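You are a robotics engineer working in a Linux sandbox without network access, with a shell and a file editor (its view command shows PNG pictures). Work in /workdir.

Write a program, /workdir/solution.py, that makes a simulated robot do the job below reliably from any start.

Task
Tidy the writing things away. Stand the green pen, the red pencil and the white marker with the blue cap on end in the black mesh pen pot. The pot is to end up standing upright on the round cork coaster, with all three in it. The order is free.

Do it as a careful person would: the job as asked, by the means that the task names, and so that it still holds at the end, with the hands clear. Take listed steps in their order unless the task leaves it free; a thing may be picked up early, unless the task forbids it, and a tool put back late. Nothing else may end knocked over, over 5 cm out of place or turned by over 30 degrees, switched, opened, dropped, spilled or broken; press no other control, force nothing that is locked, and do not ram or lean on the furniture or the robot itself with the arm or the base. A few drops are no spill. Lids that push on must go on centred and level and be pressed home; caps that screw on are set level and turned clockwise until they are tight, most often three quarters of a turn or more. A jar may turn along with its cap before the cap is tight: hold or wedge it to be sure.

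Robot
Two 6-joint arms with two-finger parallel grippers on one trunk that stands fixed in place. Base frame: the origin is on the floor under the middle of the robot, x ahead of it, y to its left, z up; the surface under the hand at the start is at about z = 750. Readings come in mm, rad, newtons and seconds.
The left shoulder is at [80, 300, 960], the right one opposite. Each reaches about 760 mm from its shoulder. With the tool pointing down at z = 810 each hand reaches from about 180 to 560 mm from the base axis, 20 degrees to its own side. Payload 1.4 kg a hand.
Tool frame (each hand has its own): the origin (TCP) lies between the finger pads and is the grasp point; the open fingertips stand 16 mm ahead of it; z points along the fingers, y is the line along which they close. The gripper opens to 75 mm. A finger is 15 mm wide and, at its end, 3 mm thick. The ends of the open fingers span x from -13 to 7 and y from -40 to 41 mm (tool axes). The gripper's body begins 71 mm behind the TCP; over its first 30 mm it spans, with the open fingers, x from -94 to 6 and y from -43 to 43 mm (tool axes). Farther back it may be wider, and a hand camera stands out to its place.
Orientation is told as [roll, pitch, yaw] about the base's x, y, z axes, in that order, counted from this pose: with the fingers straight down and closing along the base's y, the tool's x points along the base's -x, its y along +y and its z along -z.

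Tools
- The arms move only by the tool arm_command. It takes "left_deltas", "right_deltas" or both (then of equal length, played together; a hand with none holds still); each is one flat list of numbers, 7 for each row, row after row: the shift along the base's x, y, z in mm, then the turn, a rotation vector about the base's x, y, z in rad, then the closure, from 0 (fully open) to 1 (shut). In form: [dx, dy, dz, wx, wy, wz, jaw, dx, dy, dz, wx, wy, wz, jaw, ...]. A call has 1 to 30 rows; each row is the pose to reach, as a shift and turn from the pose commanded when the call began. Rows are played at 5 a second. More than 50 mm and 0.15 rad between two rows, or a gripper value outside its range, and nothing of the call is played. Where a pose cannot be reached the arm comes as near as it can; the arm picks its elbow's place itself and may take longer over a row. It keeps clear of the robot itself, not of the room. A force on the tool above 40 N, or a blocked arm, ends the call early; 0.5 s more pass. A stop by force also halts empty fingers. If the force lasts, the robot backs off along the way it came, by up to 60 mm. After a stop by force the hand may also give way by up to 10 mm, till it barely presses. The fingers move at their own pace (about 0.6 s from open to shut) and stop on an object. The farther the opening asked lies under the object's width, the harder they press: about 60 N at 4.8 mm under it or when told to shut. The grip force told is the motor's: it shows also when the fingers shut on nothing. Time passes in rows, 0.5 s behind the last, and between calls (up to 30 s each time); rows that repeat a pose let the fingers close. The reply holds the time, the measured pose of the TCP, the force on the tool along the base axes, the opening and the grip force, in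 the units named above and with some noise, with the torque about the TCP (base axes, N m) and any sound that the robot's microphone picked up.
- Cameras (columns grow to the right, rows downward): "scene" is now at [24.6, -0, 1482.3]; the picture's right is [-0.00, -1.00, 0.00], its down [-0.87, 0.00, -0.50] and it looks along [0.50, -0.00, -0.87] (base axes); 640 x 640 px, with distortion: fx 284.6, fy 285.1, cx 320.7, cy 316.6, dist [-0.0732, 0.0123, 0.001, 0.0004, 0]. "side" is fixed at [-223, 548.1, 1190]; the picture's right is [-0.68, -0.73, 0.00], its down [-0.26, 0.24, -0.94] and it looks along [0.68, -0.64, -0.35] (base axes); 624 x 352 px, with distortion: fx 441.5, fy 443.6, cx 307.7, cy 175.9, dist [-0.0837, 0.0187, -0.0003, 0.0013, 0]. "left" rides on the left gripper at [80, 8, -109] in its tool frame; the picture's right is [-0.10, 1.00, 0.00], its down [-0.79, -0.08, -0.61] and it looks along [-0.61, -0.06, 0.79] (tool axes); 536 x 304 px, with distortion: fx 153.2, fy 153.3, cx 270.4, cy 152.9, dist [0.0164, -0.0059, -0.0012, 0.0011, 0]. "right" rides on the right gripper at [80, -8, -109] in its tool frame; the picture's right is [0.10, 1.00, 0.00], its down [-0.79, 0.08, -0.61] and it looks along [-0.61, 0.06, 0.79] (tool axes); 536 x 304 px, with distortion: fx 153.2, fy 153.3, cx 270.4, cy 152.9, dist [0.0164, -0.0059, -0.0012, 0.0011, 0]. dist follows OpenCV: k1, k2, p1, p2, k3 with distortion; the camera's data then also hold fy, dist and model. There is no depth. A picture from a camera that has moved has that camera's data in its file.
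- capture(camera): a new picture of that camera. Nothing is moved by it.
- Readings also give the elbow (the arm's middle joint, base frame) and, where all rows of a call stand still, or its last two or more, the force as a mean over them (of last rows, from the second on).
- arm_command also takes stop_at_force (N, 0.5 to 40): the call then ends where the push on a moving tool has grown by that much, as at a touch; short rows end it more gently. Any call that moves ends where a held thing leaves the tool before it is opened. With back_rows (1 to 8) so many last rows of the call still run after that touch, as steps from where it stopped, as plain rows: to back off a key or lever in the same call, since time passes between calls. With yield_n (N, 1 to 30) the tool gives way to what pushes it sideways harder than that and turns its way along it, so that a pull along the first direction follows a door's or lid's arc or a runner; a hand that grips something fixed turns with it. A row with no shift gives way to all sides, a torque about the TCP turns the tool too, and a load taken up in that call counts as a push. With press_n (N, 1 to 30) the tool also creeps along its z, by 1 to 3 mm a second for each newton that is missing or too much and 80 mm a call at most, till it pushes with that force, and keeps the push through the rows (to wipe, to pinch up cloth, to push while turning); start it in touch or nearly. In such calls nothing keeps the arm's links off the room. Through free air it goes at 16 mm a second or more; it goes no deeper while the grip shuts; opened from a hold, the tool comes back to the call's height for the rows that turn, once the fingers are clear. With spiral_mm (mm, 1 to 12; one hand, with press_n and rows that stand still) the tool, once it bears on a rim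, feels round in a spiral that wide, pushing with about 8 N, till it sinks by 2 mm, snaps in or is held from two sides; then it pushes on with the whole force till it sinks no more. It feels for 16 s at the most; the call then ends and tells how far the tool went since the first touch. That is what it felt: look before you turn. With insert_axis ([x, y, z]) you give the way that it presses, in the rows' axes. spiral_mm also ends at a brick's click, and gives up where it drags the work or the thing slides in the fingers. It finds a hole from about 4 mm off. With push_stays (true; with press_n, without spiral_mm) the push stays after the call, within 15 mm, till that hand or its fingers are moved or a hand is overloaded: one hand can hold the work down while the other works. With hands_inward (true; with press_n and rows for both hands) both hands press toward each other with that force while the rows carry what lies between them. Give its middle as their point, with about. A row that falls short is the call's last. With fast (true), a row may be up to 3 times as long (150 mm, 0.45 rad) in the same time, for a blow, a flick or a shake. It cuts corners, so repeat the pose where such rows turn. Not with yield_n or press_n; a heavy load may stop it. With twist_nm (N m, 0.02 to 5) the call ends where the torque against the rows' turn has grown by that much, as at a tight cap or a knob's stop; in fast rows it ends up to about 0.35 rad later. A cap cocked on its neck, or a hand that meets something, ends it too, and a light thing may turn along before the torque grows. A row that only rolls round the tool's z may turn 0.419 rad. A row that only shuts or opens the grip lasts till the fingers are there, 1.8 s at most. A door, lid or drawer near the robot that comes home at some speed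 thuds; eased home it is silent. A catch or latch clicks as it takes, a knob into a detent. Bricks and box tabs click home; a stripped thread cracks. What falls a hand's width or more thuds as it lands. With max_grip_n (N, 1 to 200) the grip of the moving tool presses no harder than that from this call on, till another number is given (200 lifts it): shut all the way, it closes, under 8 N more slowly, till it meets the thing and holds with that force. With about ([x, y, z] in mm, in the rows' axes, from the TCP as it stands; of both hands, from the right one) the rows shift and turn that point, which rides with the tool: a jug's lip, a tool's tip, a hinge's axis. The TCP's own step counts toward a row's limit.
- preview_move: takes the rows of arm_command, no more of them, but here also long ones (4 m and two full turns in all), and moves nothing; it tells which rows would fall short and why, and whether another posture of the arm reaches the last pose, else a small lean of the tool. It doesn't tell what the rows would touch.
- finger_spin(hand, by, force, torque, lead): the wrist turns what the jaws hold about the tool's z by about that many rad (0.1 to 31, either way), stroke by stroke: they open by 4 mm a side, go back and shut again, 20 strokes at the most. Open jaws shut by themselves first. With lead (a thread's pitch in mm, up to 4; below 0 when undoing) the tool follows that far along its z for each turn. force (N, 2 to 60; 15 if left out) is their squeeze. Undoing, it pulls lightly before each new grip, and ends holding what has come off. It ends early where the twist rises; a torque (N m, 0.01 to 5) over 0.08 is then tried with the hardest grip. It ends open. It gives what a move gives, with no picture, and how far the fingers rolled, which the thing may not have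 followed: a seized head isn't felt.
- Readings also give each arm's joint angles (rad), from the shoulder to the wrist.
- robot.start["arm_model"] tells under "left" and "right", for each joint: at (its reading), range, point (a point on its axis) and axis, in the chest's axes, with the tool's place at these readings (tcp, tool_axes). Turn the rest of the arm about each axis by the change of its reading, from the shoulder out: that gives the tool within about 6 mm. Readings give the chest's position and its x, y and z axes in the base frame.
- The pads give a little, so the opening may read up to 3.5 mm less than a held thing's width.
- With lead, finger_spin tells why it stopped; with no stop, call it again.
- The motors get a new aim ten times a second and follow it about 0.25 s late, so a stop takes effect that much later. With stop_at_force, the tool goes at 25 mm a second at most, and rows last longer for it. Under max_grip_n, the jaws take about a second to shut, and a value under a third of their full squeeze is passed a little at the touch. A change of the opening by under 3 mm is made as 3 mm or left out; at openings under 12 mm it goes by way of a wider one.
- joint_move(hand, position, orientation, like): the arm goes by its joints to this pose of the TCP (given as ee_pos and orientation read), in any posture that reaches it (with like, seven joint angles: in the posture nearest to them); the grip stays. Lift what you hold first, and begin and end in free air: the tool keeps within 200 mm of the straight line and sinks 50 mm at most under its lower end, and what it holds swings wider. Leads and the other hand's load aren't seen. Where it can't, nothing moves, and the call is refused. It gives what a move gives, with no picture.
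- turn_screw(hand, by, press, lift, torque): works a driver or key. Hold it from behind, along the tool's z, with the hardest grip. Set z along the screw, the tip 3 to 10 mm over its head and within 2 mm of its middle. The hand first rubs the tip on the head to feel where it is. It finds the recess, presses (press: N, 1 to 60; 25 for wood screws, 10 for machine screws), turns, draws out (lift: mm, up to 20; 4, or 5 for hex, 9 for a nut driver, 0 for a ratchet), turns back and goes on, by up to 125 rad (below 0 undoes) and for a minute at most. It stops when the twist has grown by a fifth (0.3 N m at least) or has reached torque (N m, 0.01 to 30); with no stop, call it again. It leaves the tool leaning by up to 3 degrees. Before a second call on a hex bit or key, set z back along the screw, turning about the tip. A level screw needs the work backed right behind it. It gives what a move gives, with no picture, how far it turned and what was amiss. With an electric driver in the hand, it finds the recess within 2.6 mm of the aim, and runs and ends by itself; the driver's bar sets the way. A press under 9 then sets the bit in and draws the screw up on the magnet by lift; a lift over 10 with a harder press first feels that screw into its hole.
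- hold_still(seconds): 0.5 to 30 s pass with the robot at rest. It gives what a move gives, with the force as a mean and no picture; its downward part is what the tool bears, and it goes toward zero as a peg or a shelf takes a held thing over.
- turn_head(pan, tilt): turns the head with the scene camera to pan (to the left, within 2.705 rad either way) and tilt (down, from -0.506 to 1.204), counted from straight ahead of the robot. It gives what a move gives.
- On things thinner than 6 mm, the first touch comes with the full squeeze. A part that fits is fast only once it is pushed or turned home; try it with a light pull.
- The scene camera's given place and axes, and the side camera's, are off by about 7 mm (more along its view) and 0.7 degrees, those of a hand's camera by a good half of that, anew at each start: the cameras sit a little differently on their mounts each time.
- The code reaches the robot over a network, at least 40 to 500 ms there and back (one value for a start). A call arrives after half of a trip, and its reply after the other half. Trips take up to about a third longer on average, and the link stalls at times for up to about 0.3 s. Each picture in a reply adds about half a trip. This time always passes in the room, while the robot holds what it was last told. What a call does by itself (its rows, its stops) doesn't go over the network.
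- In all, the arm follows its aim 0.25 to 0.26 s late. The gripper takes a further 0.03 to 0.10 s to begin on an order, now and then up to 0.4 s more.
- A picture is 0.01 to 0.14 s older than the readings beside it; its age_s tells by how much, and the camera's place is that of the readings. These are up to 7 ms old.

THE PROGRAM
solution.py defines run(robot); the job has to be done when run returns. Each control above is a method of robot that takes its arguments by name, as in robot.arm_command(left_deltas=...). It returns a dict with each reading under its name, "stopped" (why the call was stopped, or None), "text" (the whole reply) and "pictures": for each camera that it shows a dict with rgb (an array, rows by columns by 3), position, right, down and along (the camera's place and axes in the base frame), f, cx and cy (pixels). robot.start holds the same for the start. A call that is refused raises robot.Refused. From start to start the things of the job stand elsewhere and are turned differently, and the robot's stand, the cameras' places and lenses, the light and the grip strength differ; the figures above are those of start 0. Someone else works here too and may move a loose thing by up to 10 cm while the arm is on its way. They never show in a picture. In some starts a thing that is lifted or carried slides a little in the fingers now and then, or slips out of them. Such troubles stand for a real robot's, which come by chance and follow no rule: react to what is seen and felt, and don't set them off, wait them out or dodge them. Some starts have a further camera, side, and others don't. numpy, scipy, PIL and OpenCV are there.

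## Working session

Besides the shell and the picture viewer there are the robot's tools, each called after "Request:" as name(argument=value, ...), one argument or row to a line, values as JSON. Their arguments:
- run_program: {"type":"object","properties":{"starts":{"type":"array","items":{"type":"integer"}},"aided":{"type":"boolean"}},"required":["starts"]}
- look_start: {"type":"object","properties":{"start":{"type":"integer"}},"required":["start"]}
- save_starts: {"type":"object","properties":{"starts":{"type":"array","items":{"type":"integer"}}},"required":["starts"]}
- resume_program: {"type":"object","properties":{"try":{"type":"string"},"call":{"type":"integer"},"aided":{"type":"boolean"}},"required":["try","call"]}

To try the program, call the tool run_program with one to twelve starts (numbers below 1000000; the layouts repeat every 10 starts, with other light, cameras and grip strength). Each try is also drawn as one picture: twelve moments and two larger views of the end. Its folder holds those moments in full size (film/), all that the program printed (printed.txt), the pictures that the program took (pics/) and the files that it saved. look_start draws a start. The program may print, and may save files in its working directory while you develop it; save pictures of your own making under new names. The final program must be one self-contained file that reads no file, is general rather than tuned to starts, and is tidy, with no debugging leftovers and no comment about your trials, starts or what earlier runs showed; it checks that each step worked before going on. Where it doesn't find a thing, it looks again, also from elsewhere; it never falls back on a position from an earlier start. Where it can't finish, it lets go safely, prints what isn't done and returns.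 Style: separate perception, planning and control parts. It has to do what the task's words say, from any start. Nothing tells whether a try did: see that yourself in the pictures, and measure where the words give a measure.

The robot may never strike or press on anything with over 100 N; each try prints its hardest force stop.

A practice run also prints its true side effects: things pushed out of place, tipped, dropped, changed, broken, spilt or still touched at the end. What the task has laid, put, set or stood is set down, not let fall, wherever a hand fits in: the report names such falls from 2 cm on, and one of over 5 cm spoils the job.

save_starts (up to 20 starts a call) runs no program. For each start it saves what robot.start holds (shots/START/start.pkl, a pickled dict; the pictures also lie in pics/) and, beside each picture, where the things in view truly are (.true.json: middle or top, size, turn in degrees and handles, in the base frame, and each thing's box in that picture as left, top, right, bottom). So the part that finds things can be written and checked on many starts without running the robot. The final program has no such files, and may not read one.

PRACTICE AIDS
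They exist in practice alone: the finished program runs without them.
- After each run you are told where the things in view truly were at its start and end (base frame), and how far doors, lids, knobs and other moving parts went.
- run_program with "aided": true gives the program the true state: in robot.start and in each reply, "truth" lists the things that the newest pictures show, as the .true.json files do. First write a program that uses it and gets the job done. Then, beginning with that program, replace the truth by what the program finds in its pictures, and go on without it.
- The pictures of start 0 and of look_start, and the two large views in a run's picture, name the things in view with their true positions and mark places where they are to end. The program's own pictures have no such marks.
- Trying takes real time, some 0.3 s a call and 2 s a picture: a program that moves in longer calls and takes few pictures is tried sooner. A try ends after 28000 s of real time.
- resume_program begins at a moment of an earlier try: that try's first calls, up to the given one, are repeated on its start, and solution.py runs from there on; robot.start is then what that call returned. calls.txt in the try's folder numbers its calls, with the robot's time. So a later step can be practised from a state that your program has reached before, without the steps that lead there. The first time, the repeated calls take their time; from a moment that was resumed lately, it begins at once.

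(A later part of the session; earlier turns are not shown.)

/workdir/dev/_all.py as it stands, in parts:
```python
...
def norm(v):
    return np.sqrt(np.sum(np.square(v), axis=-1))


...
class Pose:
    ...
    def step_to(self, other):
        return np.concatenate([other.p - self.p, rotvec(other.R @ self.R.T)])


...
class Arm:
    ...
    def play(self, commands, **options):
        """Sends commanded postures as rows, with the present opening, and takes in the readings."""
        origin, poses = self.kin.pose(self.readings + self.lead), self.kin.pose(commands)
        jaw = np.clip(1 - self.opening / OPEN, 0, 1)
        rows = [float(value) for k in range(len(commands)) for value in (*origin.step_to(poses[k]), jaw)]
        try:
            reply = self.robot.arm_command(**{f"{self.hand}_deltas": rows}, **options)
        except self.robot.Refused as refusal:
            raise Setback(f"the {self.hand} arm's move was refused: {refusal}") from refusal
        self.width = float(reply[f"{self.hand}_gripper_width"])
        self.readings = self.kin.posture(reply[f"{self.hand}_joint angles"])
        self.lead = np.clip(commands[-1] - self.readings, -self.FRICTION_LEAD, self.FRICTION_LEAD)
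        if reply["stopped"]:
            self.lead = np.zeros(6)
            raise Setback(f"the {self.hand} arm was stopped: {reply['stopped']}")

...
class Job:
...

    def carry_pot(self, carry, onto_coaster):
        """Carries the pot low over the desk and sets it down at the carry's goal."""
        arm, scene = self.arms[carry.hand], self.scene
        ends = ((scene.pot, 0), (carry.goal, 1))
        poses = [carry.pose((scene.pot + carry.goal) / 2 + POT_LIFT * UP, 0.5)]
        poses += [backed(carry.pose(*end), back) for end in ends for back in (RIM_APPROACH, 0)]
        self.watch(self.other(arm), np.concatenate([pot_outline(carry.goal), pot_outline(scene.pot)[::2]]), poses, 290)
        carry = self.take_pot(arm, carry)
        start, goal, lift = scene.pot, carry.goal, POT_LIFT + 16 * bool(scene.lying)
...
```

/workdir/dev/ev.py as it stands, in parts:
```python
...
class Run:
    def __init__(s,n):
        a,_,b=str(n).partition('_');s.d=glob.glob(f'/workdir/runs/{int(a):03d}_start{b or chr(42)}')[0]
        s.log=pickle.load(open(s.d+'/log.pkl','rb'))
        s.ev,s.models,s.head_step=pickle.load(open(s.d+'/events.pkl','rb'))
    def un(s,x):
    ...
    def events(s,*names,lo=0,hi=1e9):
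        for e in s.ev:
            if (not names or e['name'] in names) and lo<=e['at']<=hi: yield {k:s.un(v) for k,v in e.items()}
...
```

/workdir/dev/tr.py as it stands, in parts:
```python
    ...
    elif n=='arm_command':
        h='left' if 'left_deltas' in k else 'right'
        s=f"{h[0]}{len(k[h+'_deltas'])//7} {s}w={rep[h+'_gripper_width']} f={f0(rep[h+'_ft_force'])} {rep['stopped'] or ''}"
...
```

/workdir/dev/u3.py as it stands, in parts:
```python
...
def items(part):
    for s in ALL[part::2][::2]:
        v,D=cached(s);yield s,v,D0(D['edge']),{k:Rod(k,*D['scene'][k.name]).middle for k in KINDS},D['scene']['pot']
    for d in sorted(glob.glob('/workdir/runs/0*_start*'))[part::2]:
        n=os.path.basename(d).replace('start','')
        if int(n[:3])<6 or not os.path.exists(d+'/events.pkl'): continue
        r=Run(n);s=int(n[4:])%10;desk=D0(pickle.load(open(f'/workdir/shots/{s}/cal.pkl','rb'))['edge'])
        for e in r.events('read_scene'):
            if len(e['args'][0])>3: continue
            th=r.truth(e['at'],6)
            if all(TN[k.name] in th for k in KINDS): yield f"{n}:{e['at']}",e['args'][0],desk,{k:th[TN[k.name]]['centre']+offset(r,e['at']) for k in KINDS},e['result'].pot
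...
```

```bash
cd /workdir; cat src/a_model.py src/e_calib.py
```

```text
# ======================================================================
# The robot's shape and kinematics
# ======================================================================

def axis_turns(axis, angles):
    """Rotation matrices about the base's x (0), y (1) or z (2)."""
    angles = np.asarray(angles, float)
    i, j = (axis + 1) % 3, (axis + 2) % 3
    out = np.zeros(angles.shape + (3, 3))
    out[..., axis, axis] = 1
    out[..., i, i] = out[..., j, j] = np.cos(angles)
    out[..., j, i] = np.sin(angles)
    out[..., i, j] = -np.sin(angles)
    return out


BODY = (((-94, 7, -45, 45, -60), (-94, 7, -45, 45, -88)), ((-72, -16, -28, 28, -88), (-72, -16, -28, 28, -195)))
CAMERA = (((73, 102, -20, 20, -102), (73, 102, -20, 20, -132)), ((-16, 75, -12, 12, -114), (-16, 75, -12, 12, -124)))
FINGERTIP = np.array([[-6.0, 0, 16], [5.5, 0, 16]])
OPEN = 75.0


def finger(width):
    """The finger on the +y side as prisms between two rectangles, each (x0, x1, y0, y1, z)."""
    y = width / 2
    tip, waist, root = (-6, 5.5, y, y + 2.6, 16), (-38, 7, y, y + 9, -20), (-94, 7, y, y + 25, -60)
    return (tip, waist), (waist, root)


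def prism_points(prism, spacing):
    faces = [np.array([[x0, y0, z], [x1, y0, z], [x1, y1, z], [x0, y1, z]], float) for x0, x1, y0, y1, z in prism]
    edges = [(face[k], face[k - 1]) for face in faces for k in range(4)] + list(zip(*faces))
    points = np.concatenate([np.linspace(a, b, int(norm(b - a) / spacing) + 2) for a, b in edges])
    return np.unique(points.round(3), axis=0)


@lru_cache(None)
def hand_parts(width, spacing=12, camera=True):
    """The hand's convex parts, as points along their edges in the tool frame."""
    fingers = [prism_points(prism, spacing) * [1, side, 1] for prism in finger(width) for side in (1, -1)]
    return fingers + [prism_points(prism, spacing) for prism in BODY + CAMERA * camera]


@lru_cache(None)
def hand_corners(width):
    return np.unique(np.concatenate(hand_parts(width, 1000)), axis=0)


def hand_distance(points, width):
    """How far points of the tool frame lie from the hand's surface; below zero inside it."""
    x, y, z = points[..., 0], np.abs(points[..., 1]), points[..., 2]
    nearest = np.inf
    for front, back in np.array(finger(width) + BODY + CAMERA, np.float32):
        slope = (back - front)[:4] / (front[4] - back[4])
        behind = np.clip(front[4] - z, 0, front[4] - back[4])
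        low_x, high_x, low_y, high_y = ((front[k] + slope[k] * behind - value) / np.hypot(1, slope[k])
                                        for k, value in enumerate((x, x, y, y)))
        out = np.maximum(low_x, -high_x), np.maximum(low_y, -high_y), np.maximum(z - front[4], back[4] - z)
        outside = np.sqrt(sum(np.maximum(part, 0) ** 2 for part in out))
        nearest = np.minimum(nearest, outside + np.minimum(np.maximum.reduce(out), 0))
    return nearest


def hand_spheres(width):
    """A coarse cover of the hand."""
    y = width / 2
    half = np.array([[-2, y + 2, 6, 12], [-14, y + 4, -14, 22], [-20, y + 10, -45, 28], [-65, y + 10, -50, 28],
                     [-20, 22, -75, 33], [-68, 22, -75, 33]])
    return np.concatenate([half, half * [1, -1, 1, 1], [[87, 0, -117, 28], [45, 0, -119, 18]]])


class Kinematics:
    """Closed-form kinematics of one arm.  All methods take stacks of postures or poses.

    A posture is: swing, shoulder, elbow, wrist pitch, wrist yaw, roll; all zero with
    the upper arm upright and the forearm and the tool pointing ahead.
    """

    JOINTS = [0, 1, 3, 4, 5, 6]
    ZERO = np.array([0, 0, np.pi / 2, 0, np.pi / 2, 0])
    AXES = [2, 1, 1, 1, 2, 0]
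    TOOL_AHEAD = np.array([[0.0, 0, 1], [0, 1, 0], [-1, 0, 0]])
    RESERVE = np.array([0.1, 0.1, 0.12, 0.16, 0.25, 0.1])
    LINK_RADIUS = 42.0

    def __init__(self, model, chest):
        chain = Pose(np.array(chest, float), np.eye(3))
        points, signs = [], []
        for joint, zero, about in zip(self.JOINTS, self.ZERO, self.AXES):
            axis, point = unit(model["axis"][joint]), np.array(model["point"][joint], float)
            points.append(chain.apply(point))
            signs.append(np.sign((chain.R @ axis)[about]))
            spin = turn(axis * (zero - model["at"][joint]))
            chain = chain @ Pose(point - spin @ point, spin)
        self.signs = np.array(signs)
        limits = np.sort((np.array(model["range"])[self.JOINTS].T - self.ZERO) * self.signs, axis=0)
        self.limits = limits + [self.RESERVE, -self.RESERVE]
        self.base = at_height(points[0], points[1][2])
        self.offset = points[1][0] - points[0][0]
        self.upper = points[2][2] - points[1][2]
        self.fore = (points[3] - points[2]) * [1, 0, 1]
        self.wrist = points[4][0] - points[3][0]
        self.tcp = (chain.apply(model["tcp"]) - points[3] - [self.wrist, 0, 0]) * [1, 0, 1] @ self.TOOL_AHEAD

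    def posture(self, readings):
        return (np.array(readings, float)[self.JOINTS] - self.ZERO) * self.signs

    def links(self, q):
        """Places of shoulder, elbow, wrist pitch, wrist yaw and TCP, and the six links' axes."""
        q = np.asarray(q, float)
        frames = [axis_turns(2, q[..., 0])]
        for k in range(1, 6):
            frames.append(frames[-1] @ axis_turns(self.AXES[k], q[..., k]))
        frames[5] = frames[5] @ self.TOOL_AHEAD
        shoulder = self.base + self.offset * frames[0][..., 0]
        elbow = shoulder + self.upper * frames[1][..., 2]
        pitch = elbow + frames[2] @ self.fore
        yaw = pitch + self.wrist * frames[3][..., 0]
        return [shoulder, elbow, pitch, yaw, yaw + frames[5] @ self.tcp], frames

    def pose(self, q):
        places, frames = self.links(q)
        return Pose(places[4], frames[5])

    def bones(self, q):
        """The middle lines of upper arm, elbow, forearm, wrist, wrist motor and gripper motor."""
        (shoulder, elbow, pitch, yaw, _), frames = self.links(q)
        knuckle = elbow + frames[2] @ [50.0, 0, self.fore[2]]
        lines = [(shoulder, elbow), (elbow, knuckle), (knuckle, pitch), (pitch, yaw),
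                 (yaw, yaw + 42 * frames[3][..., 2]), (yaw, yaw + 70 * frames[5][..., 2])]
        return np.stack([np.stack(line, -2) for line in lines], -3)

    def balls(self, q):
        """Middles of balls of LINK_RADIUS that make up the arm."""
        bones = self.bones(q)
        return np.concatenate([np.linspace(bones[..., k, 0, :], bones[..., k, 1, :], count + 1, axis=-2)[..., 1:, :]
                               for k, count in enumerate((6, 2, 5, 2, 1, 2))], -2)

    def spheres(self, q, width):
        """Arm and hand in one posture as spheres."""
        return np.concatenate([spheres(self.balls(q), self.LINK_RADIUS), carried(self.pose(q), hand_spheres(width))])

    def jacobian(self, q, point):
        """How a point that rides with the tool shifts, and the tool turns, with each joint."""
        places, frames = self.links(q)
        axes = np.stack([frame[..., k] for frame, k in zip(frames, (2, 1, 1, 1, 2, 2))], -2)
        pivots = np.stack([np.broadcast_to(self.base, places[0].shape), *places[:4], places[3]], -2)
        arms = (places[4] + frames[5] @ point)[..., None, :] - pivots
        return np.swapaxes(np.concatenate([np.cross(axes, arms), axes], -1), -1, -2)

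    def solve(self, pose):
        """Postures for TCP poses, and how far (rad) each is from a limit; below zero if out of reach."""
        centre = pose.p - pose.R @ self.tcp - self.base
        swing = bearing(centre)
        local = axis_turns(2, -swing) @ pose.R @ self.TOOL_AHEAD.T
        pitch = wrapped(np.arctan2(-local[..., 2, 0], local[..., 0, 0]) - np.pi / 2) + np.pi / 2
        yaw = np.arcsin(np.clip(local[..., 1, 0], -1, 1))
        roll = np.arctan2(-local[..., 1, 2], local[..., 1, 1])
        out = norm(centre[..., :2]) - self.offset - self.wrist * np.cos(pitch)
        up = centre[..., 2] + self.wrist * np.sin(pitch)
        fore = norm(self.fore)
        cosine = (out ** 2 + up ** 2 - self.upper ** 2 - fore ** 2) / (2 * self.upper * fore)
        bend = np.arccos(np.clip(cosine, -1, 1))
        shoulder = np.arctan2(out, up) - np.arctan2(fore * np.sin(bend), self.upper + fore * np.cos(bend))
        elbow = bend - np.arctan2(self.fore[0], self.fore[2])
        q = np.stack([swing, shoulder, elbow, pitch - shoulder - elbow, yaw, roll], -1)
        margin = np.minimum(q - self.limits[0], self.limits[1] - q).min(-1)
        return q, np.minimum(margin, 1.5 * (0.93 - cosine))


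# ======================================================================
# Perception: where the hands and the head camera really are
# ======================================================================

class HandModel:
    """Learns from fixes how a hand's true pose differs from the one its motors read.

    The difference is a Gaussian process over the posture: steady joint offsets, offsets
    that wander with the posture, and a little play.
    """

    STEADY = np.array([0.012, 0.015, 0.02, 0.03, 0.03, 0.04])
    WANDER = np.array([0.003, 0.005, 0.006, 0.008, 0.008, 0.008])
    SPAN = np.array([1.0, 0.6, 0.6, 0.8, 0.8, 1.5])
    SHIFT = np.repeat([2.0, 0.004], 3)
    PLAY = np.repeat([0.7, 0.003], 3)

    def __init__(self, kinematics, given_mount):
        self.kin, self.given_mount = kinematics, given_mount
        self.mount_shifts, self.postures, self.fixes = [], [], []

    @property
    def mount(self):
        return self.given_mount.shifted(np.median(self.mount_shifts, axis=0) if self.mount_shifts else 0)

    def learn(self, posture, fix):
        self.postures.append(posture)
        self.fixes.append(fix)

    def covariance(self, first, second):
        first, second = np.array(first), np.array(second)
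        near = np.exp(-0.5 * norm((first[:, None] - second) / self.SPAN) ** 2)[..., None]
        spread = self.STEADY ** 2 + near * self.WANDER ** 2
        a, b = (self.kin.jacobian(q, self.given_mount.p) for q in (first, second))
        joints = np.einsum("nik,nmk,mjk->nimj", a, spread, b) + np.diag(self.SHIFT ** 2)[:, None]
        return joints.reshape(6 * len(first), 6 * len(second))

    def evidence(self):
        """The camera's errors seen so far, and their covariance."""
        mount = self.mount
        errors = [(self.kin.pose(q) @ mount).step_to(fix.pose) for q, fix in zip(self.postures, self.fixes)]
        play = np.diag(np.tile(self.PLAY ** 2, len(errors)))
        return np.concatenate(errors), self.covariance(self.postures, self.postures) + play

    def camera(self, posture):
        """The camera's true pose at these readings."""
        read = self.kin.pose(posture) @ self.mount
        if not self.fixes:
            return read
        errors, covariance = self.evidence()
        return read.nudged(self.covariance([posture], self.postures) @ np.linalg.solve(covariance, errors))

    def tool(self, posture):
        return self.camera(posture) @ self.mount.inverse()


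def head_correction(models, head_pose, so_far):
    """The step of the head camera that best squares its picture with the hands' pictures and readings."""
    spread = head_pose.R @ np.diag([4.0, 4.0, 8.0]) ** 2 @ head_pose.R.T
    normal = np.linalg.inv(np.block([[spread, np.zeros((3, 3))], [np.zeros((3, 3)), 0.008 ** 2 * np.eye(3)]]))
    pull = -normal @ so_far
    for model in models:
        if model.fixes:
            errors, covariance = model.evidence()
            follows = np.concatenate([fix.follows for fix in model.fixes])
            weighed = np.linalg.solve(covariance, follows).T
            normal += weighed @ follows + sum(fix.stiffness for fix in model.fixes)
            pull += sum(fix.pull for fix in model.fixes) - weighed @ errors
    step = np.linalg.solve(normal, pull)
    for model in models:
        model.fixes = [replace(fix, pose=fix.pose.nudged(fix.follows @ step), pull=fix.pull - fix.stiffness @ step)
                       for fix in model.fixes]
    return step
```

```bash
cd /workdir/dev; cat runs.txt; cat > z2.py <<'E'
from ev import *
import os
for d in sorted(glob.glob('/workdir/runs/0*_start*')):
    n=os.path.basename(d).replace('_start','_')
    if not os.path.exists(d+'/events.pkl') or int(n[:3])<6: continue
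    try: r=Run(n)
    except Exception as e: print(n,e); continue
    cs=[e for e in r.ev if e['name']=='carry_pot']
    for c in cs:
        g=[e['at'] for e in r.ev if e['name']=='grip' and e['at']>=c['at']]
        if not g: continue
        o=[e['at'] for e in r.ev if e['name']=='open' and e['at']>g[0]]
        s=''
        for i in range(g[0],o[0]):
            nm,k,rep=r.log[i]
            if nm!='arm_command' or isinstance(rep,str): continue
            h='left' if 'left_deltas' in k else 'right'
            t={t['name']:t for t in rep.get('truth') or []}.get('pen pot')
            m=[e for e in r.ev if e['at']==i and e['name']=='slide' and e.get('after')]
            ms=''
            if m:
                a=r.un(m[0]['after'])[0];gg=r.un(m[0]['args'][1]);dd=gg.step_to(a['pose']);ms=f"m{norm(dd[:3]):.0f}/{np.degrees(norm(dd[3:])):.0f}"
            s+=f" | {rep[h+'_gripper_width']} {ms}"+(f" z{t['centre'][2]-799:.0f}t{t['tilt']}" if t else '')
        print(n,s)
E
python3 z2.py
```

```text
006_0 006_1 006_2 006_3 007_10 007_4 007_6 007_7 007_8 007_9 008_11 008_12 008_13 008_14 008_15 008_16 008_17 008_18 009_19 009_20 009_21 009_22 009_23
006_0  | 6.2  z1t1 | 6.2 m3/0 z3t1 | 6.2  z17t2 | 6.2 m4/1 z21t3 | 6.2 m3/1 z18t3 | 6.2 m6/1 z17t2 | 6.2  z15t2 | 6.2  z12t1 | 6.2 m3/0 z20t2 | 6.2  z21t2 | 6.2  z17t2 | 6.2 m3/0 z8t2 | 6.2  z8t4
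006_1  | 5.6  z2t3 | 5.6 m3/0 z9t2 | 5.6  z21t3 | 5.6 m5/1 z26t3 | 5.6 m2/1 z19t3 | 5.6 m1/0 z19t3 | 5.6 m4/0 z14t3 | 5.6  z8t3
006_2  | 5.4  z2t3 | 5.4 m6/1 z9t1 | 5.4  z13t2 | 4.8 m6/1 z23t5 | 4.8 m4/1 z26t5 | 4.8 m2/0 z24t5 | 4.8  z20t4 | 4.6 m3/0 z12t4 | 4.8  z9t5
006_2  | 5.1  z8t4 | 5.1 m6/1 z19t3 | 5.1 m4/0 z18t3 | 5.1  z11t3 | 5.1  z15t3 | 5.1 m1/0 z19t4 | 5.1 m2/0 z12t4 | 5.1  z9t4
006_2  | 5.8  z6t0 | 5.8 m1/1 z9t2 | 5.8  z21t0 | 5.8 m1/0 z26t0 | 5.8  z19t1 | 5.8 m1/0 z18t1 | 5.8 m1/0 z11t0 | 5.8  z6t0
006_3  | 5.5  z3t4 | 5.5 m4/1 z6t4 | 5.5  z22t4 | 5.5 m7/1 z33t4 | 5.5 m2/0 z24t4 | 5.5  z22t4 | 5.5  z19t4 | 5.5 m0/0 z12t5 | 5.5  z9t5
007_10  | 6.2  z1t2 | 6.2 m4/0 z4t2 | 3.5  z6t3 | 3.5 m4/0 z20t3 | 3.5 m1/0 z15t2 | 3.5 m2/0 z17t2 | 3.5  z22t2 | 3.5  z17t2 | 3.5 m2/0 z13t2 | 3.5  z8t3
007_4  | 4.9  z2t4 | 4.9 m2/0 z11t3 | 4.9  z21t4 | 4.9 m3/1 z24t3 | 4.9 m2/1 z19t3 | 4.9 m2/0 z19t3 | 4.9  z19t3 | 4.9 m1/0 z13t3 | 4.9  z8t4
007_4  | 5.2  z8t4 | 5.2 m6/0 z18t5 | 5.2  z20t4 | 5.2 m4/1 z26t3 | 5.2  z24t4 | 5.2  z19t4 | 5.2 m2/0 z20t4 | 5.2 m2/0 z12t4 | 5.2  z8t4
007_6  | 5.3  z3t4 | 5.3 m2/0 z6t4 | 5.3  z20t4 | 5.3 m8/1 z28t4 | 5.3 m3/1 z22t3 | 5.3 m1/1 z20t3 | 5.3 m1/0 z21t4 | 5.3  z18t4 | 5.3 m1/0 z11t4 | 5.3  z8t4
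007_7  | 5.4  z2t4 | 5.4 m3/0 z8t5 | 5.4  z22t4 | 5.4 m4/0 z25t4 | 5.4 m3/0 z23t4 | 5.4 m3/0 z12t4 | 5.4  z8t4
007_7  | 5.0  z8t4 | 5.0 m1/0 z16t3 | 5.0  z26t4 | 5.0 m1/0 z20t4 | 5.0 m3/1 z13t4 | 5.0  z9t5
007_8  | 5.5  z2t3 | 5.5 m2/0 z10t3 | 5.5  z21t3 | 5.5 m3/1 z21t2 | 5.5 m0/1 z19t3 | 5.5 m3/0 z13t3 | 5.5  z8t3
007_9  | 5.9  z1t2 | 5.9 m3/0 z8t2 | 5.9  z20t2 | 5.9 m6/0 z12t2 | 5.9 m1/0 z16t2 | 5.9 m3/1 z21t2 | 5.9  z22t2 | 5.9  z16t2 | 5.9 m1/0 z16t2 | 5.9 m3/0 z13t2 | 5.7  z7t2
008_11  | 5.6  z2t3 | 5.6 m1/0 z7t1 | 5.6  z17t3 | 5.6 m4/1 z21t4 | 5.6 m2/1 z15t3 | 5.6 m1/0 z9t3 | 5.6  z8t4
008_12  | 5.8  z1t2 | 5.8 m1/0 z5t2 | 5.8  z18t2 | 5.8 m11/1 z29t3 | 5.8 m3/1 z20t2 | 5.8 m2/0 z11t2 | 5.8  z7t3
008_13  | 6.2  z2t3 | 6.2 m3/0 z6t1 | 6.2  z21t3 | 6.2 m6/1 z27t4 | 6.2 m1/1 z20t4 | 6.2 m1/0 z8t3 | 6.2  z9t4
008_14  | 6.2  z2t3 | 6.2 m3/1 z9t3 | 6.2  z19t2 | 6.2 m5/1 z23t2 | 6.2 m2/1 z16t2 | 6.2 m1/0 z17t2 | 6.2  z18t3 | 6.2 m2/0 z12t3 | 6.2  z8t3
008_15  | 6.2  z2t2 | 6.2 m2/0 z2t2 | 6.2  z20t2 | 5.9 m6/1 z24t6 | 5.9 m8/1 z29t7 | 5.9 m1/0 z20t6 | 5.9  z16t5 | 5.9  z19t6 | 5.9 m2/1 z11t6 | 5.9  z9t6
008_15  | 5.6  z8t3 | 5.6 m1/0 z17t4 | 5.6  z24t3 | 5.6 m3/1 z27t2 | 5.6  z20t3 | 5.6  z19t4 | 5.6 m5/1 z19t3 | 5.6  z19t3 | 5.6  z16t4 | 5.6 m1/0 z20t3 | 5.6 m3/1 z13t2 | 5.6  z7t2
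008_16  | 5.9  z1t2 | 5.9 m3/1 z5t2 | 5.9  z20t1 | 5.7 m6/1 z24t1 | 5.7 m2/1 z18t1 | 5.7 m1/0 z17t1 | 5.7  z16t2 | 5.7 m2/0 z11t2 | 5.7  z7t2
008_17  | 5.7  z1t2 | 5.7 m1/1 z14t3 | 5.7  z19t2 | 5.7 m3/1 z14t2 | 5.7 m3/1 z10t1 | 5.7 m3/0 z12t1 | 5.7  z11t2 | 5.7  z14t2 | 5.7 m2/0 z24t2 | 5.7  z23t3 | 5.7  z21t2 | 5.7 m2/0 z11t2 | 5.7  z8t3
008_18  | 6.0  z2t3 | 6.0 m1/0 z9t3 | 6.0  z19t3 | 6.0 m4/1 z24t3 | 6.0 m3/1 z19t2 | 6.0 m5/1 z21t2 | 6.0  z15t3 | 6.0  z13t2 | 6.0 m1/0 z20t3 | 6.0  z20t3 | 6.0 m5/0 z15t3 | 6.0  z8t3
009_19  | 5.0  z2t4 | 5.0 m3/1 z6t3 | 5.0  z21t4 | 5.0 m2/0 z20t3 | 5.0 m3/0 z19t3 | 5.0 m5/1 z8t2 | 5.0  z8t3
009_20  | 7.3  z0t0 | 7.3 m3/1 z5t2 | 7.3  z18t0 | 7.3 m6/1 z18t0 | 7.3 m4/1 z15t1 | 7.3 m5/1 z13t1 | 7.3  z11t0 | 7.3  z10t0 | 7.3 m3/0 z14t1 | 7.3  z24t1 | 7.3  z15t1 | 7.3 m1/0 z11t1 | 7.3  z8t3
009_21  | 5.5  z3t4 | 5.5 m3/0 z8t2 | 5.5  z22t4 | 5.5 m4/1 z24t5 | 5.5 m1/1 z16t4 | 5.5 m2/0 z11t5 | 5.5  z9t5
009_22  | 5.1  z2t3 | 5.1 m3/0 z5t3 | 5.1  z25t3 | 5.1  z22t3 | 5.1 m4/0 z24t3 | 5.1 m3/1 z22t2 | 5.1 m1/1 z18t2 | 5.1 m3/1 z7t2 | 5.1  z7t2
009_23  | 5.9  z1t2 | 5.9 m2/0 z7t2 | 5.9  z19t2 | 5.9 m4/0 z20t2 | 5.9 m7/1 z25t2 | 5.9 m3/0 z13t2 | 5.9  z7t2
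014_24  | 5.9  z3t4 | 5.9 m4/1 z11t5 | 5.9  z16t5 | 5.9 m2/1 z19t4 | 5.9 m3/1 z23t3 | 5.9 m2/0 z24t3 | 5.9  z17t4 | 5.9 m2/0 z9t5 | 5.9  z9t5
014_25  | 5.7  z2t3 | 5.7 m1/0 z5t3 | 5.7  z20t3 | 5.7 m6/1 z22t2 | 5.7 m7/1 z24t2 | 5.7 m1/0 z25t3 | 5.7  z18t3 | 5.7 m1/0 z9t3 | 5.7  z8t3
015_26  | 4.9  z2t3 | 4.9 m1/1 z7t2 | 4.9  z20t3 | 4.9 m6/1 z26t3 | 4.9 m1/1 z18t3 | 4.9 m2/0 z20t2 | 4.9  z20t2 | 4.9 m1/0 z8t2 | 4.9  z7t3
015_27  | 6.1  z2t4 | 6.1 m1/0 z9t5 | 6.1  z20t4 | 6.1 m3/0 z22t4 | 6.1 m5/0 z25t4 | 6.1 m2/0 z21t5 | 6.1  z20t4 | 6.1  z20t4 | 6.1 m2/0 z11t4 | 6.1  z8t4
015_28  | 5.1  z3t4 | 5.1 m2/0 z10t3 | 5.1  z18t4 | 5.1 m3/1 z24t4 | 3.1 m38/8 z6t11 | 7.4 m26/6 z12t29 | 9.8 m23/5 z13t37 | 9.8  z13t37
015_29  | 5.8  z1t2 | 5.8 m3/1 z12t2 | 5.8  z15t2 | 5.8 m3/1 z13t2 | 5.8 m3/0 z18t2 | 5.8 m4/0 z20t2 | 5.8  z24t3 | 5.8  z15t2 | 5.8 m2/0 z14t1 | 5.8  z16t2 | 5.8  z16t2 | 5.8 m2/0 z10t2 | 5.8  z8t3
015_30  | 6.7  z0t0 | 6.7 m2/0 z4t2 | 6.7  z19t0 | 6.7 m5/1 z24t0 | 6.7 m3/1 z14t1 | 6.7 m3/0 z14t0 | 6.7  z23t1 | 6.7  z14t0 | 6.7 m3/0 z7t0 | 6.7  z7t2
015_31  | 5.4  z2t2 | 5.4 m2/0 z7t0 | 5.4  z18t2 | 5.4 m3/0 z19t2 | 5.4 m2/1 z17t2 | 5.4 m3/0 z7t2 | 5.4  z7t2
015_32  | 5.5  z2t3 | 5.5 m2/0 z7t3 | 5.5  z18t3 | 5.5 m6/1 z25t2 | 5.5 m2/1 z19t2 | 5.5 m2/0 z21t3 | 5.5  z20t3 | 5.5  z18t3 | 5.5 m3/1 z8t2 | 5.5  z8t3
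015_33  | 4.9  z3t4 | 4.9 m1/1 z9t3 | 4.9  z19t3 | 4.9 m3/1 z22t5 | 4.9 m4/1 z26t4 | 4.8 m1/0 z11t4 | 4.8  z9t5
015_34  | 5.3  z2t3 | 5.3 m1/0 z8t4 | 5.3  z19t3 | 5.3 m7/1 z24t2 | 5.3 m1/1 z17t2 | 5.3 m1/0 z18t2 | 5.3 m2/0 z17t2 | 5.3 m4/1 z8t3 | 5.3  z7t2
015_35  | 5.2  z3t4 | 5.2 m5/1 z9t2 | 5.2  z25t4 | 5.2 m4/1 z23t4 | 5.2 m6/0 z23t4 | 5.2 m1/0 z24t4 | 5.2  z20t4 | 5.2 m3/0 z9t4 | 5.2  z9t5
```

```bash
cd /workdir; cat src/d_things.py
```

```text
# ======================================================================
# Perception: finding the things in located pictures
# ======================================================================

@lru_cache(None)
def band_stations(kind):
    """For each band, places along the rod with their lengths; negative just beyond its ends."""
    stations = []
    for colour, start, end, radius, weight in kind.bands:
        count = int(np.ceil((end - start) / 2.5))
        inside = start + (np.arange(count) + 0.5) * (end - start) / count
        beyond = np.array([s for s in (start - 4, start - 2, end + 2, end + 4)
                           if not any(c == colour and a - 3 < s < b + 3 and a != start for c, a, b, _, _ in kind.bands)])
        lengths = np.r_[np.full(count, (end - start) / count), np.full(len(beyond), -2.0)]
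        stations.append((colour, np.r_[inside, beyond], lengths, radius, weight))
    return stations


def rod_match(view, kind, backs, axes, pot=None):
    """For many poses of a rod: a score, the length of its telling colour that is seen, and that is in view."""
    score, seen, in_view = np.zeros((3, len(backs)))
    axes, side = axes[:, None], unit(np.cross(axes, backs - view.pose.p))[:, None]
    for colour, s, lengths, radius, weight in band_stations(kind):
        points = backs[:, None] + s[:, None] * axes
        cosine = np.sum(unit(points - view.pose.p) * axes, -1)
        slant = np.sqrt(np.maximum(1 - cosine ** 2, 0.05))
        points = points + (0.8 * radius * cosine / slant)[..., None] * axes
        pixels = view.project(points)
        outline = view.project(points + radius * side) - pixels
        half, across = np.minimum(norm(outline), 30)[..., None], unit(outline)
        inner, outer = np.maximum(0.8 * half - 1.0, 0.25 * half) * across, (1.1 * half + 1.2) * across
        mark = view.marks["reddish or glare" if colour == "reddish" and pot is None else colour]
        core = (sample(mark, pixels) + sample(mark, pixels + inner) + sample(mark, pixels - inner)) / 3
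        flank = (sample(mark, pixels + outer) + sample(mark, pixels - outer)) / 2
        shown = view.sees(points, pixels) * slant
        doubt = 0.25 if pot is None else np.where(behind_mesh(view, points, pot), 0.02, 0.15)
        gain = np.where(lengths > 0, core - 0.7 * flank - doubt, core - flank)
        score += weight * np.sum(shown * gain * lengths, 1)
        if colour == kind.bands[0][0]:
            seen += np.sum(shown * np.clip(2 * (core - flank), 0, 1) * lengths.clip(0), 1)
            in_view += np.sum(shown * lengths.clip(0), 1)
    return score, seen, in_view


def behind_mesh(view, points, pot):
    """Whether the pot's wall stands between the camera and points in or near the pot."""
    sight = view.pose.p - points
    below = pot[2] + POT_HEIGHT - points[..., 2]
    crossing = points + sight * (below / np.maximum(sight[..., 2], 1))[..., None]
    return (below > 0) & (norm(crossing[..., :2] - pot[:2]) > POT_INSIDE)


@dataclass(frozen=True)
class Sighting:
    """A rod as found, with its score and how many mm of its colour each view saw and could have seen."""
    rod: Rod
    score: float
    seen: np.ndarray
    in_view: np.ndarray

    def convincing(self, length, share):
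        return self.seen.max() >= length and self.seen.sum() >= share * self.in_view.sum()


def fit_rod(views, kind, poses, seeds, sigma, penalty, pot=None):
    """The best rod among those that poses(parameters) gives; plain colours count as far as the telling one backs them."""
    def score(params):
        total, seen, _ = np.sum([rod_match(view, kind, *poses(params), pot) for view in views], 0)
        return np.minimum(total, 0.2 * total + 1.6 * seen + 10) - penalty(params)

    params, value = climb(score, seeds, np.array(sigma, float), rounds=11)
    backs, axes = poses(params[None])
    _, seen, in_view = np.array([rod_match(view, kind, backs, axes, pot) for view in views])[..., 0].T
    return Sighting(Rod(kind, backs[0], axes[0]), value, seen, in_view)


def moved_penalty(backs, axes, near):
    """What it counts against these poses that they are not that of the rod near."""
    if near is None:
        return 0.0
    fronts = backs + near.kind.length * axes
    return 15 * ramp(np.maximum(norm(backs - near.ends[0]), norm(fronts - near.ends[1])), 6, 30)


def find_lying(views, kind, within, near=None):
    """A rod that lies on the desk where within(points) holds; only close to the rod near, if given."""
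    level, random = DESK_Z + kind.radius, np.random.default_rng(2)
    colour = kind.bands[0][0]
    places = np.concatenate([np.arange(start, end) for c, start, end, _, _ in kind.bands if c == colour])
    seeds = [np.empty((0, 3))] if near is None else [[[*near.middle[:2], bearing(near.axis)]]]
    for view in views:
        pixels = np.argwhere(view.marks[colour] > 0.35)[:, ::-1]
        points = view.onto_level(pixels, level)
        points = points[within(points) & (near is None or norm(points - near.middle) < 260)]
        if len(points) < 5:
            continue
        points = points[np.unique(np.rint(points[:, :2] / 3), axis=0, return_index=True)[1]]
        first = points[random.integers(len(points), size=900)]
        around = cKDTree(points).query_ball_point(first, 0.7 * kind.length)
        second = points[[random.choice(found) for found in around]]
        angle = bearing(second - first) + np.pi * random.integers(2, size=len(first))
        middle = first + (kind.length / 2 - random.choice(places, len(first)))[:, None] * heading(angle)
        seeds.append(np.column_stack([middle[:, :2], angle]))
    seeds = np.concatenate(seeds)
    if not len(seeds):
        return None

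    def poses(params):
        axes = heading(params[:, 2])
        return at_height(params, level) - axes * kind.length / 2, axes

    def search(seeds):
        return fit_rod(views, kind, poses, seeds, (3, 3, 0.04), lambda params: moved_penalty(*poses(params), near))

    found = search(seeds)
    offsets = np.arange(-kind.length / 2, kind.length / 2, 3.0)
    turned = np.column_stack([found.rod.at(kind.length / 2 + offsets)[:, :2], np.full_like(offsets, bearing(-found.rod.axis))])
    found = max(found, search(turned), key=lambda f: f.score)
    return found if found.convincing(25 if near is None else 12, 0.45) and found.score > 15 else None


def find_potted(views, kind, pot, near=None):
    """A rod that stands on the pot's floor and comes out through its mouth, or None.

    In doubt it is taken to lean right across the pot, and as the rod near does.
    """
    room, random = POT_INSIDE - kind.radius + 1.5, np.random.default_rng(3)
    floor, rise = pot[2] + POT_FLOOR + 0.4 * kind.radius, POT_HEIGHT - POT_FLOOR - 0.4 * kind.radius
    foot = heading(random.uniform(0, 2 * np.pi, 2500)) * room * random.uniform(0, 1, (2500, 1)) ** 0.35
    mouth = heading(random.uniform(0, 2 * np.pi, 2500)) * room * random.uniform(0, 1, (2500, 1)) ** 0.15
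    seeds = np.column_stack([foot[:, :2], mouth[:, :2]])

    def search(back_down):
        def poses(params):
            feet = at_height(pot[:2] + params[:, :2], floor)
            axes = unit(at_height(params[:, 2:] - params[:, :2], rise))
            return (feet, axes) if back_down else (feet + axes * kind.length, -axes)

        def penalty(params):
            outside = np.maximum(norm(params.reshape(-1, 2, 2)) - room, 0)
            steep = np.maximum(1.6 * room - norm(params[:, 2:] - params[:, :2]), 0)
            return 4 * np.sum(outside ** 2, 1) + 0.8 * np.minimum(steep, 30) + moved_penalty(*poses(params), near)

        return fit_rod(views, kind, poses, seeds, (4, 4, 3, 3), penalty, pot)

    found = max(search(True), search(False), key=lambda f: f.score)
    return found if found.convincing(12, 0.12) and found.score > 10 else None


def find_held(views, tool, held, pot):
    """The rod in the fingers, which may have slid or swung from where it was held; or None."""
    station, across = held.station, np.cross(held.axis, [0, 1, 0])
    spread = np.array([5, 4, 3.5, 0.15, 0.035])

    def poses(params):
        along, out, aside, swing, skew = params.T[..., None]
        axes = unit(np.cos(swing) * held.axis + np.sin(swing) * across + skew * [0, 1, 0])
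        backs = held.at(station) + out * across + aside * [0, 1, 0] - (station + along) * axes
        return tool.apply(backs), axes @ tool.R.T

    random = np.random.default_rng(5)
    seeds = random.normal(size=(3000, 5)) * spread * random.choice([0.4, 1.5, 4], (3000, 1)) ** [1, 0, 0, 1, 0]
    found = fit_rod(views, held.kind, poses, seeds, spread * [0.7, 0.5, 0.5, 0.2, 0.5],
                    lambda params: np.log1p((params / spread) ** 2) @ [4, 4.5, 4.5, 2, 4.5], pot)
    return found if found.convincing(4, 0.25) and found.score > 15 else None


RIM_BAND, FOOT_BAND = (39.0, 92.0, 2.0, 5.5), (38.8, 4.0, 2.0, 8.0)


def band_outline(view, pots, ring, band):
    """Where a band (radius, level, thickness, height) of the pot shows: pixels, outward normals, half widths.

    A pot is given by its place and by how far its axis leans toward x and y.
    """
    radius, level, thickness, height = band
    axis = unit(at_height(pots[:, 3:], 1.0))[:, None]
    middle = pots[:, None, :3] + level * axis
    points = middle + radius * (ring - np.sum(ring * axis, -1)[..., None] * UP)
    pixels = view.project(points)
    outward = unit(np.roll(pixels, -1, 1) - np.roll(pixels, 1, 1))[..., ::-1] * [1, -1]
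    outward *= np.sign(np.sum(outward * (pixels - view.project(middle)), -1))[..., None]
    half = sum(np.abs(np.sum((view.project(points + reach / 2) - pixels) * outward, -1))
               for reach in (thickness * ring, height * axis))
    return pixels, outward, np.minimum(half, 20)[..., None]


def pot_match(view, pots, count):
    """How well the dark rim and the dark foot of a pot show at these places, and the share in view."""
    ring = circle(1.0, count)

    def edge(pixels, outward, half):
        inner = sample(view.shade, pixels + np.maximum(half - 0.9, 0) * outward)
        outer = sample(view.shade, pixels + (half + 1.0) * outward)
        shown = view.uncovered(pixels)
        return np.mean([shown * np.clip(inner - outer, -0.4, 0.7) * ramp(inner, 0.2, 0.7), shown], -1)

    pixels, outward, half = band_outline(view, pots, ring, RIM_BAND)
    rim = edge(pixels, outward, half) + edge(pixels, -outward, half)
    match, shown = 0.3 * rim + 0.4 * edge(*band_outline(view, pots, ring, FOOT_BAND))
    floor = view.project(pots[:, None, :3] + circle(24.0, 8) + POT_FLOOR * UP)
    filled = view.uncovered(floor) * (ramp(sample(view.shade, floor), 0.3, 0.7) - 0.6)
    return 2 * match + 0.3 * filled.mean(1), shown


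def fit_pot(views, pots, seeds, sigma, penalty=None):
    """The best pot among those that pots(parameters) gives, if it is plain to see."""
    def score(params, count=48):
        total = sum(pot_match(view, pots(params), count)[0] for view in views)
        return total - penalty(params) if penalty else total

    if len(seeds) > 600:
        seeds = seeds[np.argsort(-score(seeds, 12))[:600]]
    pot = pots(climb(score, seeds, np.array(sigma, float))[0][None])
    match, shown = np.array([pot_match(view, pot, 48) for view in views])[..., 0].T
    fit_pot.last = (match, shown)
    return pot[0] if shown.max() > 0.45 and match.sum() > 0.45 * shown.sum() else None


def find_pot(views, places, ground):
    """The middle of the underside of a pot that stands near one of the places, or None."""
    def pots(params):
        return np.column_stack([params, ground(params), np.zeros_like(params)])

    pot = fit_pot(views, pots, places[:, :2], (2, 2))
    return None if pot is None else pot[:3]


def find_carried_pot(views, near):
    """A pot in the air close to the place near: its place and its lean, or None."""
    spread = np.array([6, 6, 6, 0.05, 0.05])
    seeds = np.random.default_rng(4).normal(size=(2500, 5)) * spread
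    return fit_pot(views, lambda params: params + np.r_[near, 0, 0], seeds, spread / 3,
                   lambda params: 0.004 * norm(params / spread) ** 2)


def behind_pot(view, points, pot, height=POT_HEIGHT):
    """Whether the pot, if it had this height, would stand between the camera and points on the desk."""
    sight = view.pose.p - points
    foot, mouth = (points + sight * np.maximum(level - points[..., 2:], 0) / sight[..., 2:]
                   for level in (pot[2], pot[2] + height))
    return segment_distance(pot[:2], foot[..., :2], mouth[..., :2]) < POT_RADIUS + 2


def coaster_match(view, places, count, pot):
    """How well the edge of a cork disc shows at these places, and the share of it in view."""
    light, red, blue = np.moveaxis(blur(view.colour, 0.6), -1, 0)
    cork = 1.2 * light - 8 * red
    plain = ramp(np.abs(red - 0.25), 0.22, 0.12) * ramp(np.abs(blue + 0.53), 0.36, 0.22)
    ring = circle(1.0, count)
    gap = (1.5 + 0.9 * view.pixel_size(places))[:, None, None]
    inner, outer = (view.project(places[:, None] + (COASTER_RADIUS + side * gap) * ring) for side in (-1, 1))
    shown = view.uncovered(inner) & view.uncovered(outer) & (sample(view.marks["dark"], inner) < 0.5)
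    if pot is not None:
        shown &= ~behind_pot(view, places[:, None] + COASTER_RADIUS * ring, pot)
    step = np.clip(sample(cork, inner) - sample(cork, outer), -0.6, 1.0)
    sharpness = ramp(view.pixel_size(places), 5.0, 1.5)
    step *= sample(plain, inner) * ramp(sample(red, outer), 0.55, 0.45)
    return np.mean(shown * (step - 0.25), 1) * sharpness, shown.mean(1) * sharpness


def find_coaster(views, seeds, pot=None):
    """The middle of the coaster's top, near one of the seeds, or None.  The pot may hide a part of it."""
    def match(params, count=72):
        places = at_height(params, DESK_Z + COASTER_HEIGHT)
        return np.sum([coaster_match(view, places, count, pot) for view in views], 0)

    seeds = seeds[:, :2]
    if len(seeds) > 600:
        seeds = seeds[np.argsort(-match(seeds, 16)[0])[:600]]
    place, score = climb(lambda params: match(params)[0], seeds, np.full(2, 2.0), rounds=7)
    find_coaster.last = match(place[None])[:, 0]
    return at_height(place, DESK_Z + COASTER_HEIGHT) if score > 0.06 + 0.1 * match(place[None])[1, 0] else None


def within_reach(desk, points):
    """Whether points lie over the strip of the desk where the things of the job can be."""
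    depth = desk.depth(points)
    return (depth > -70) & (depth < 400) & (norm(points[..., :2]) < 820) & (np.abs(points[..., 1]) < 560)


def places_around(point, reach, step):
    return point + level_grid((-reach, -reach), (reach + 0.1, reach + 0.1), step, 0).reshape(-1, 3)


def desk_places(desk):
    places = desk.points[::2, ::2].reshape(-1, 3)
    return places[within_reach(desk, places) & (desk.depth(places) > 10)]


def mirage(lying, views, pot):
    """Whether what seems a lying rod may be one in the pot, seen against the desk."""
    order = np.argsort(lying.seen)
    confirmed = len(views) > 1 and lying.seen[order[-2]] > 12
    in_line = behind_pot(views[order[-1]], lying.rod.middle, pot, lying.rod.kind.length)
    return lying.rod.distance(pot) < POT_RADIUS - 8 or (in_line and not confirmed)


def read_scene(views, desk, last):
    """All that the views show, and what has to be presumed from the last scene."""
    pot = find_pot(views, desk_places(desk), last.ground)
    scene = Scene(coaster=find_coaster(views, desk_places(desk), pot))
    if pot is not None:
        if scene.coaster is None and last.coaster is not None and norm(pot - last.coaster) < COASTER_RADIUS:
            scene.coaster = last.coaster
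            scene.presumed.add("coaster")
        pot = scene.pot = find_pot(views, places_around(pot, 10, 2), scene.ground)
    for kind in KINDS:
        lying, potted = find_lying(views, kind, lambda points: within_reach(desk, points)), None
        if pot is not None:
            lying = None if lying and mirage(lying, views, pot) else lying
            potted = find_potted(views, kind, pot)
        if potted and not (lying and lying.score > potted.score):
            scene.potted[kind] = potted.rod
        elif lying:
            scene.lying[kind] = lying.rod
        elif pot is not None and kind in last.potted:
            scene.potted[kind] = last.potted[kind].shifted(pot - last.pot)
            scene.presumed.add(kind.name)
    return scene
```

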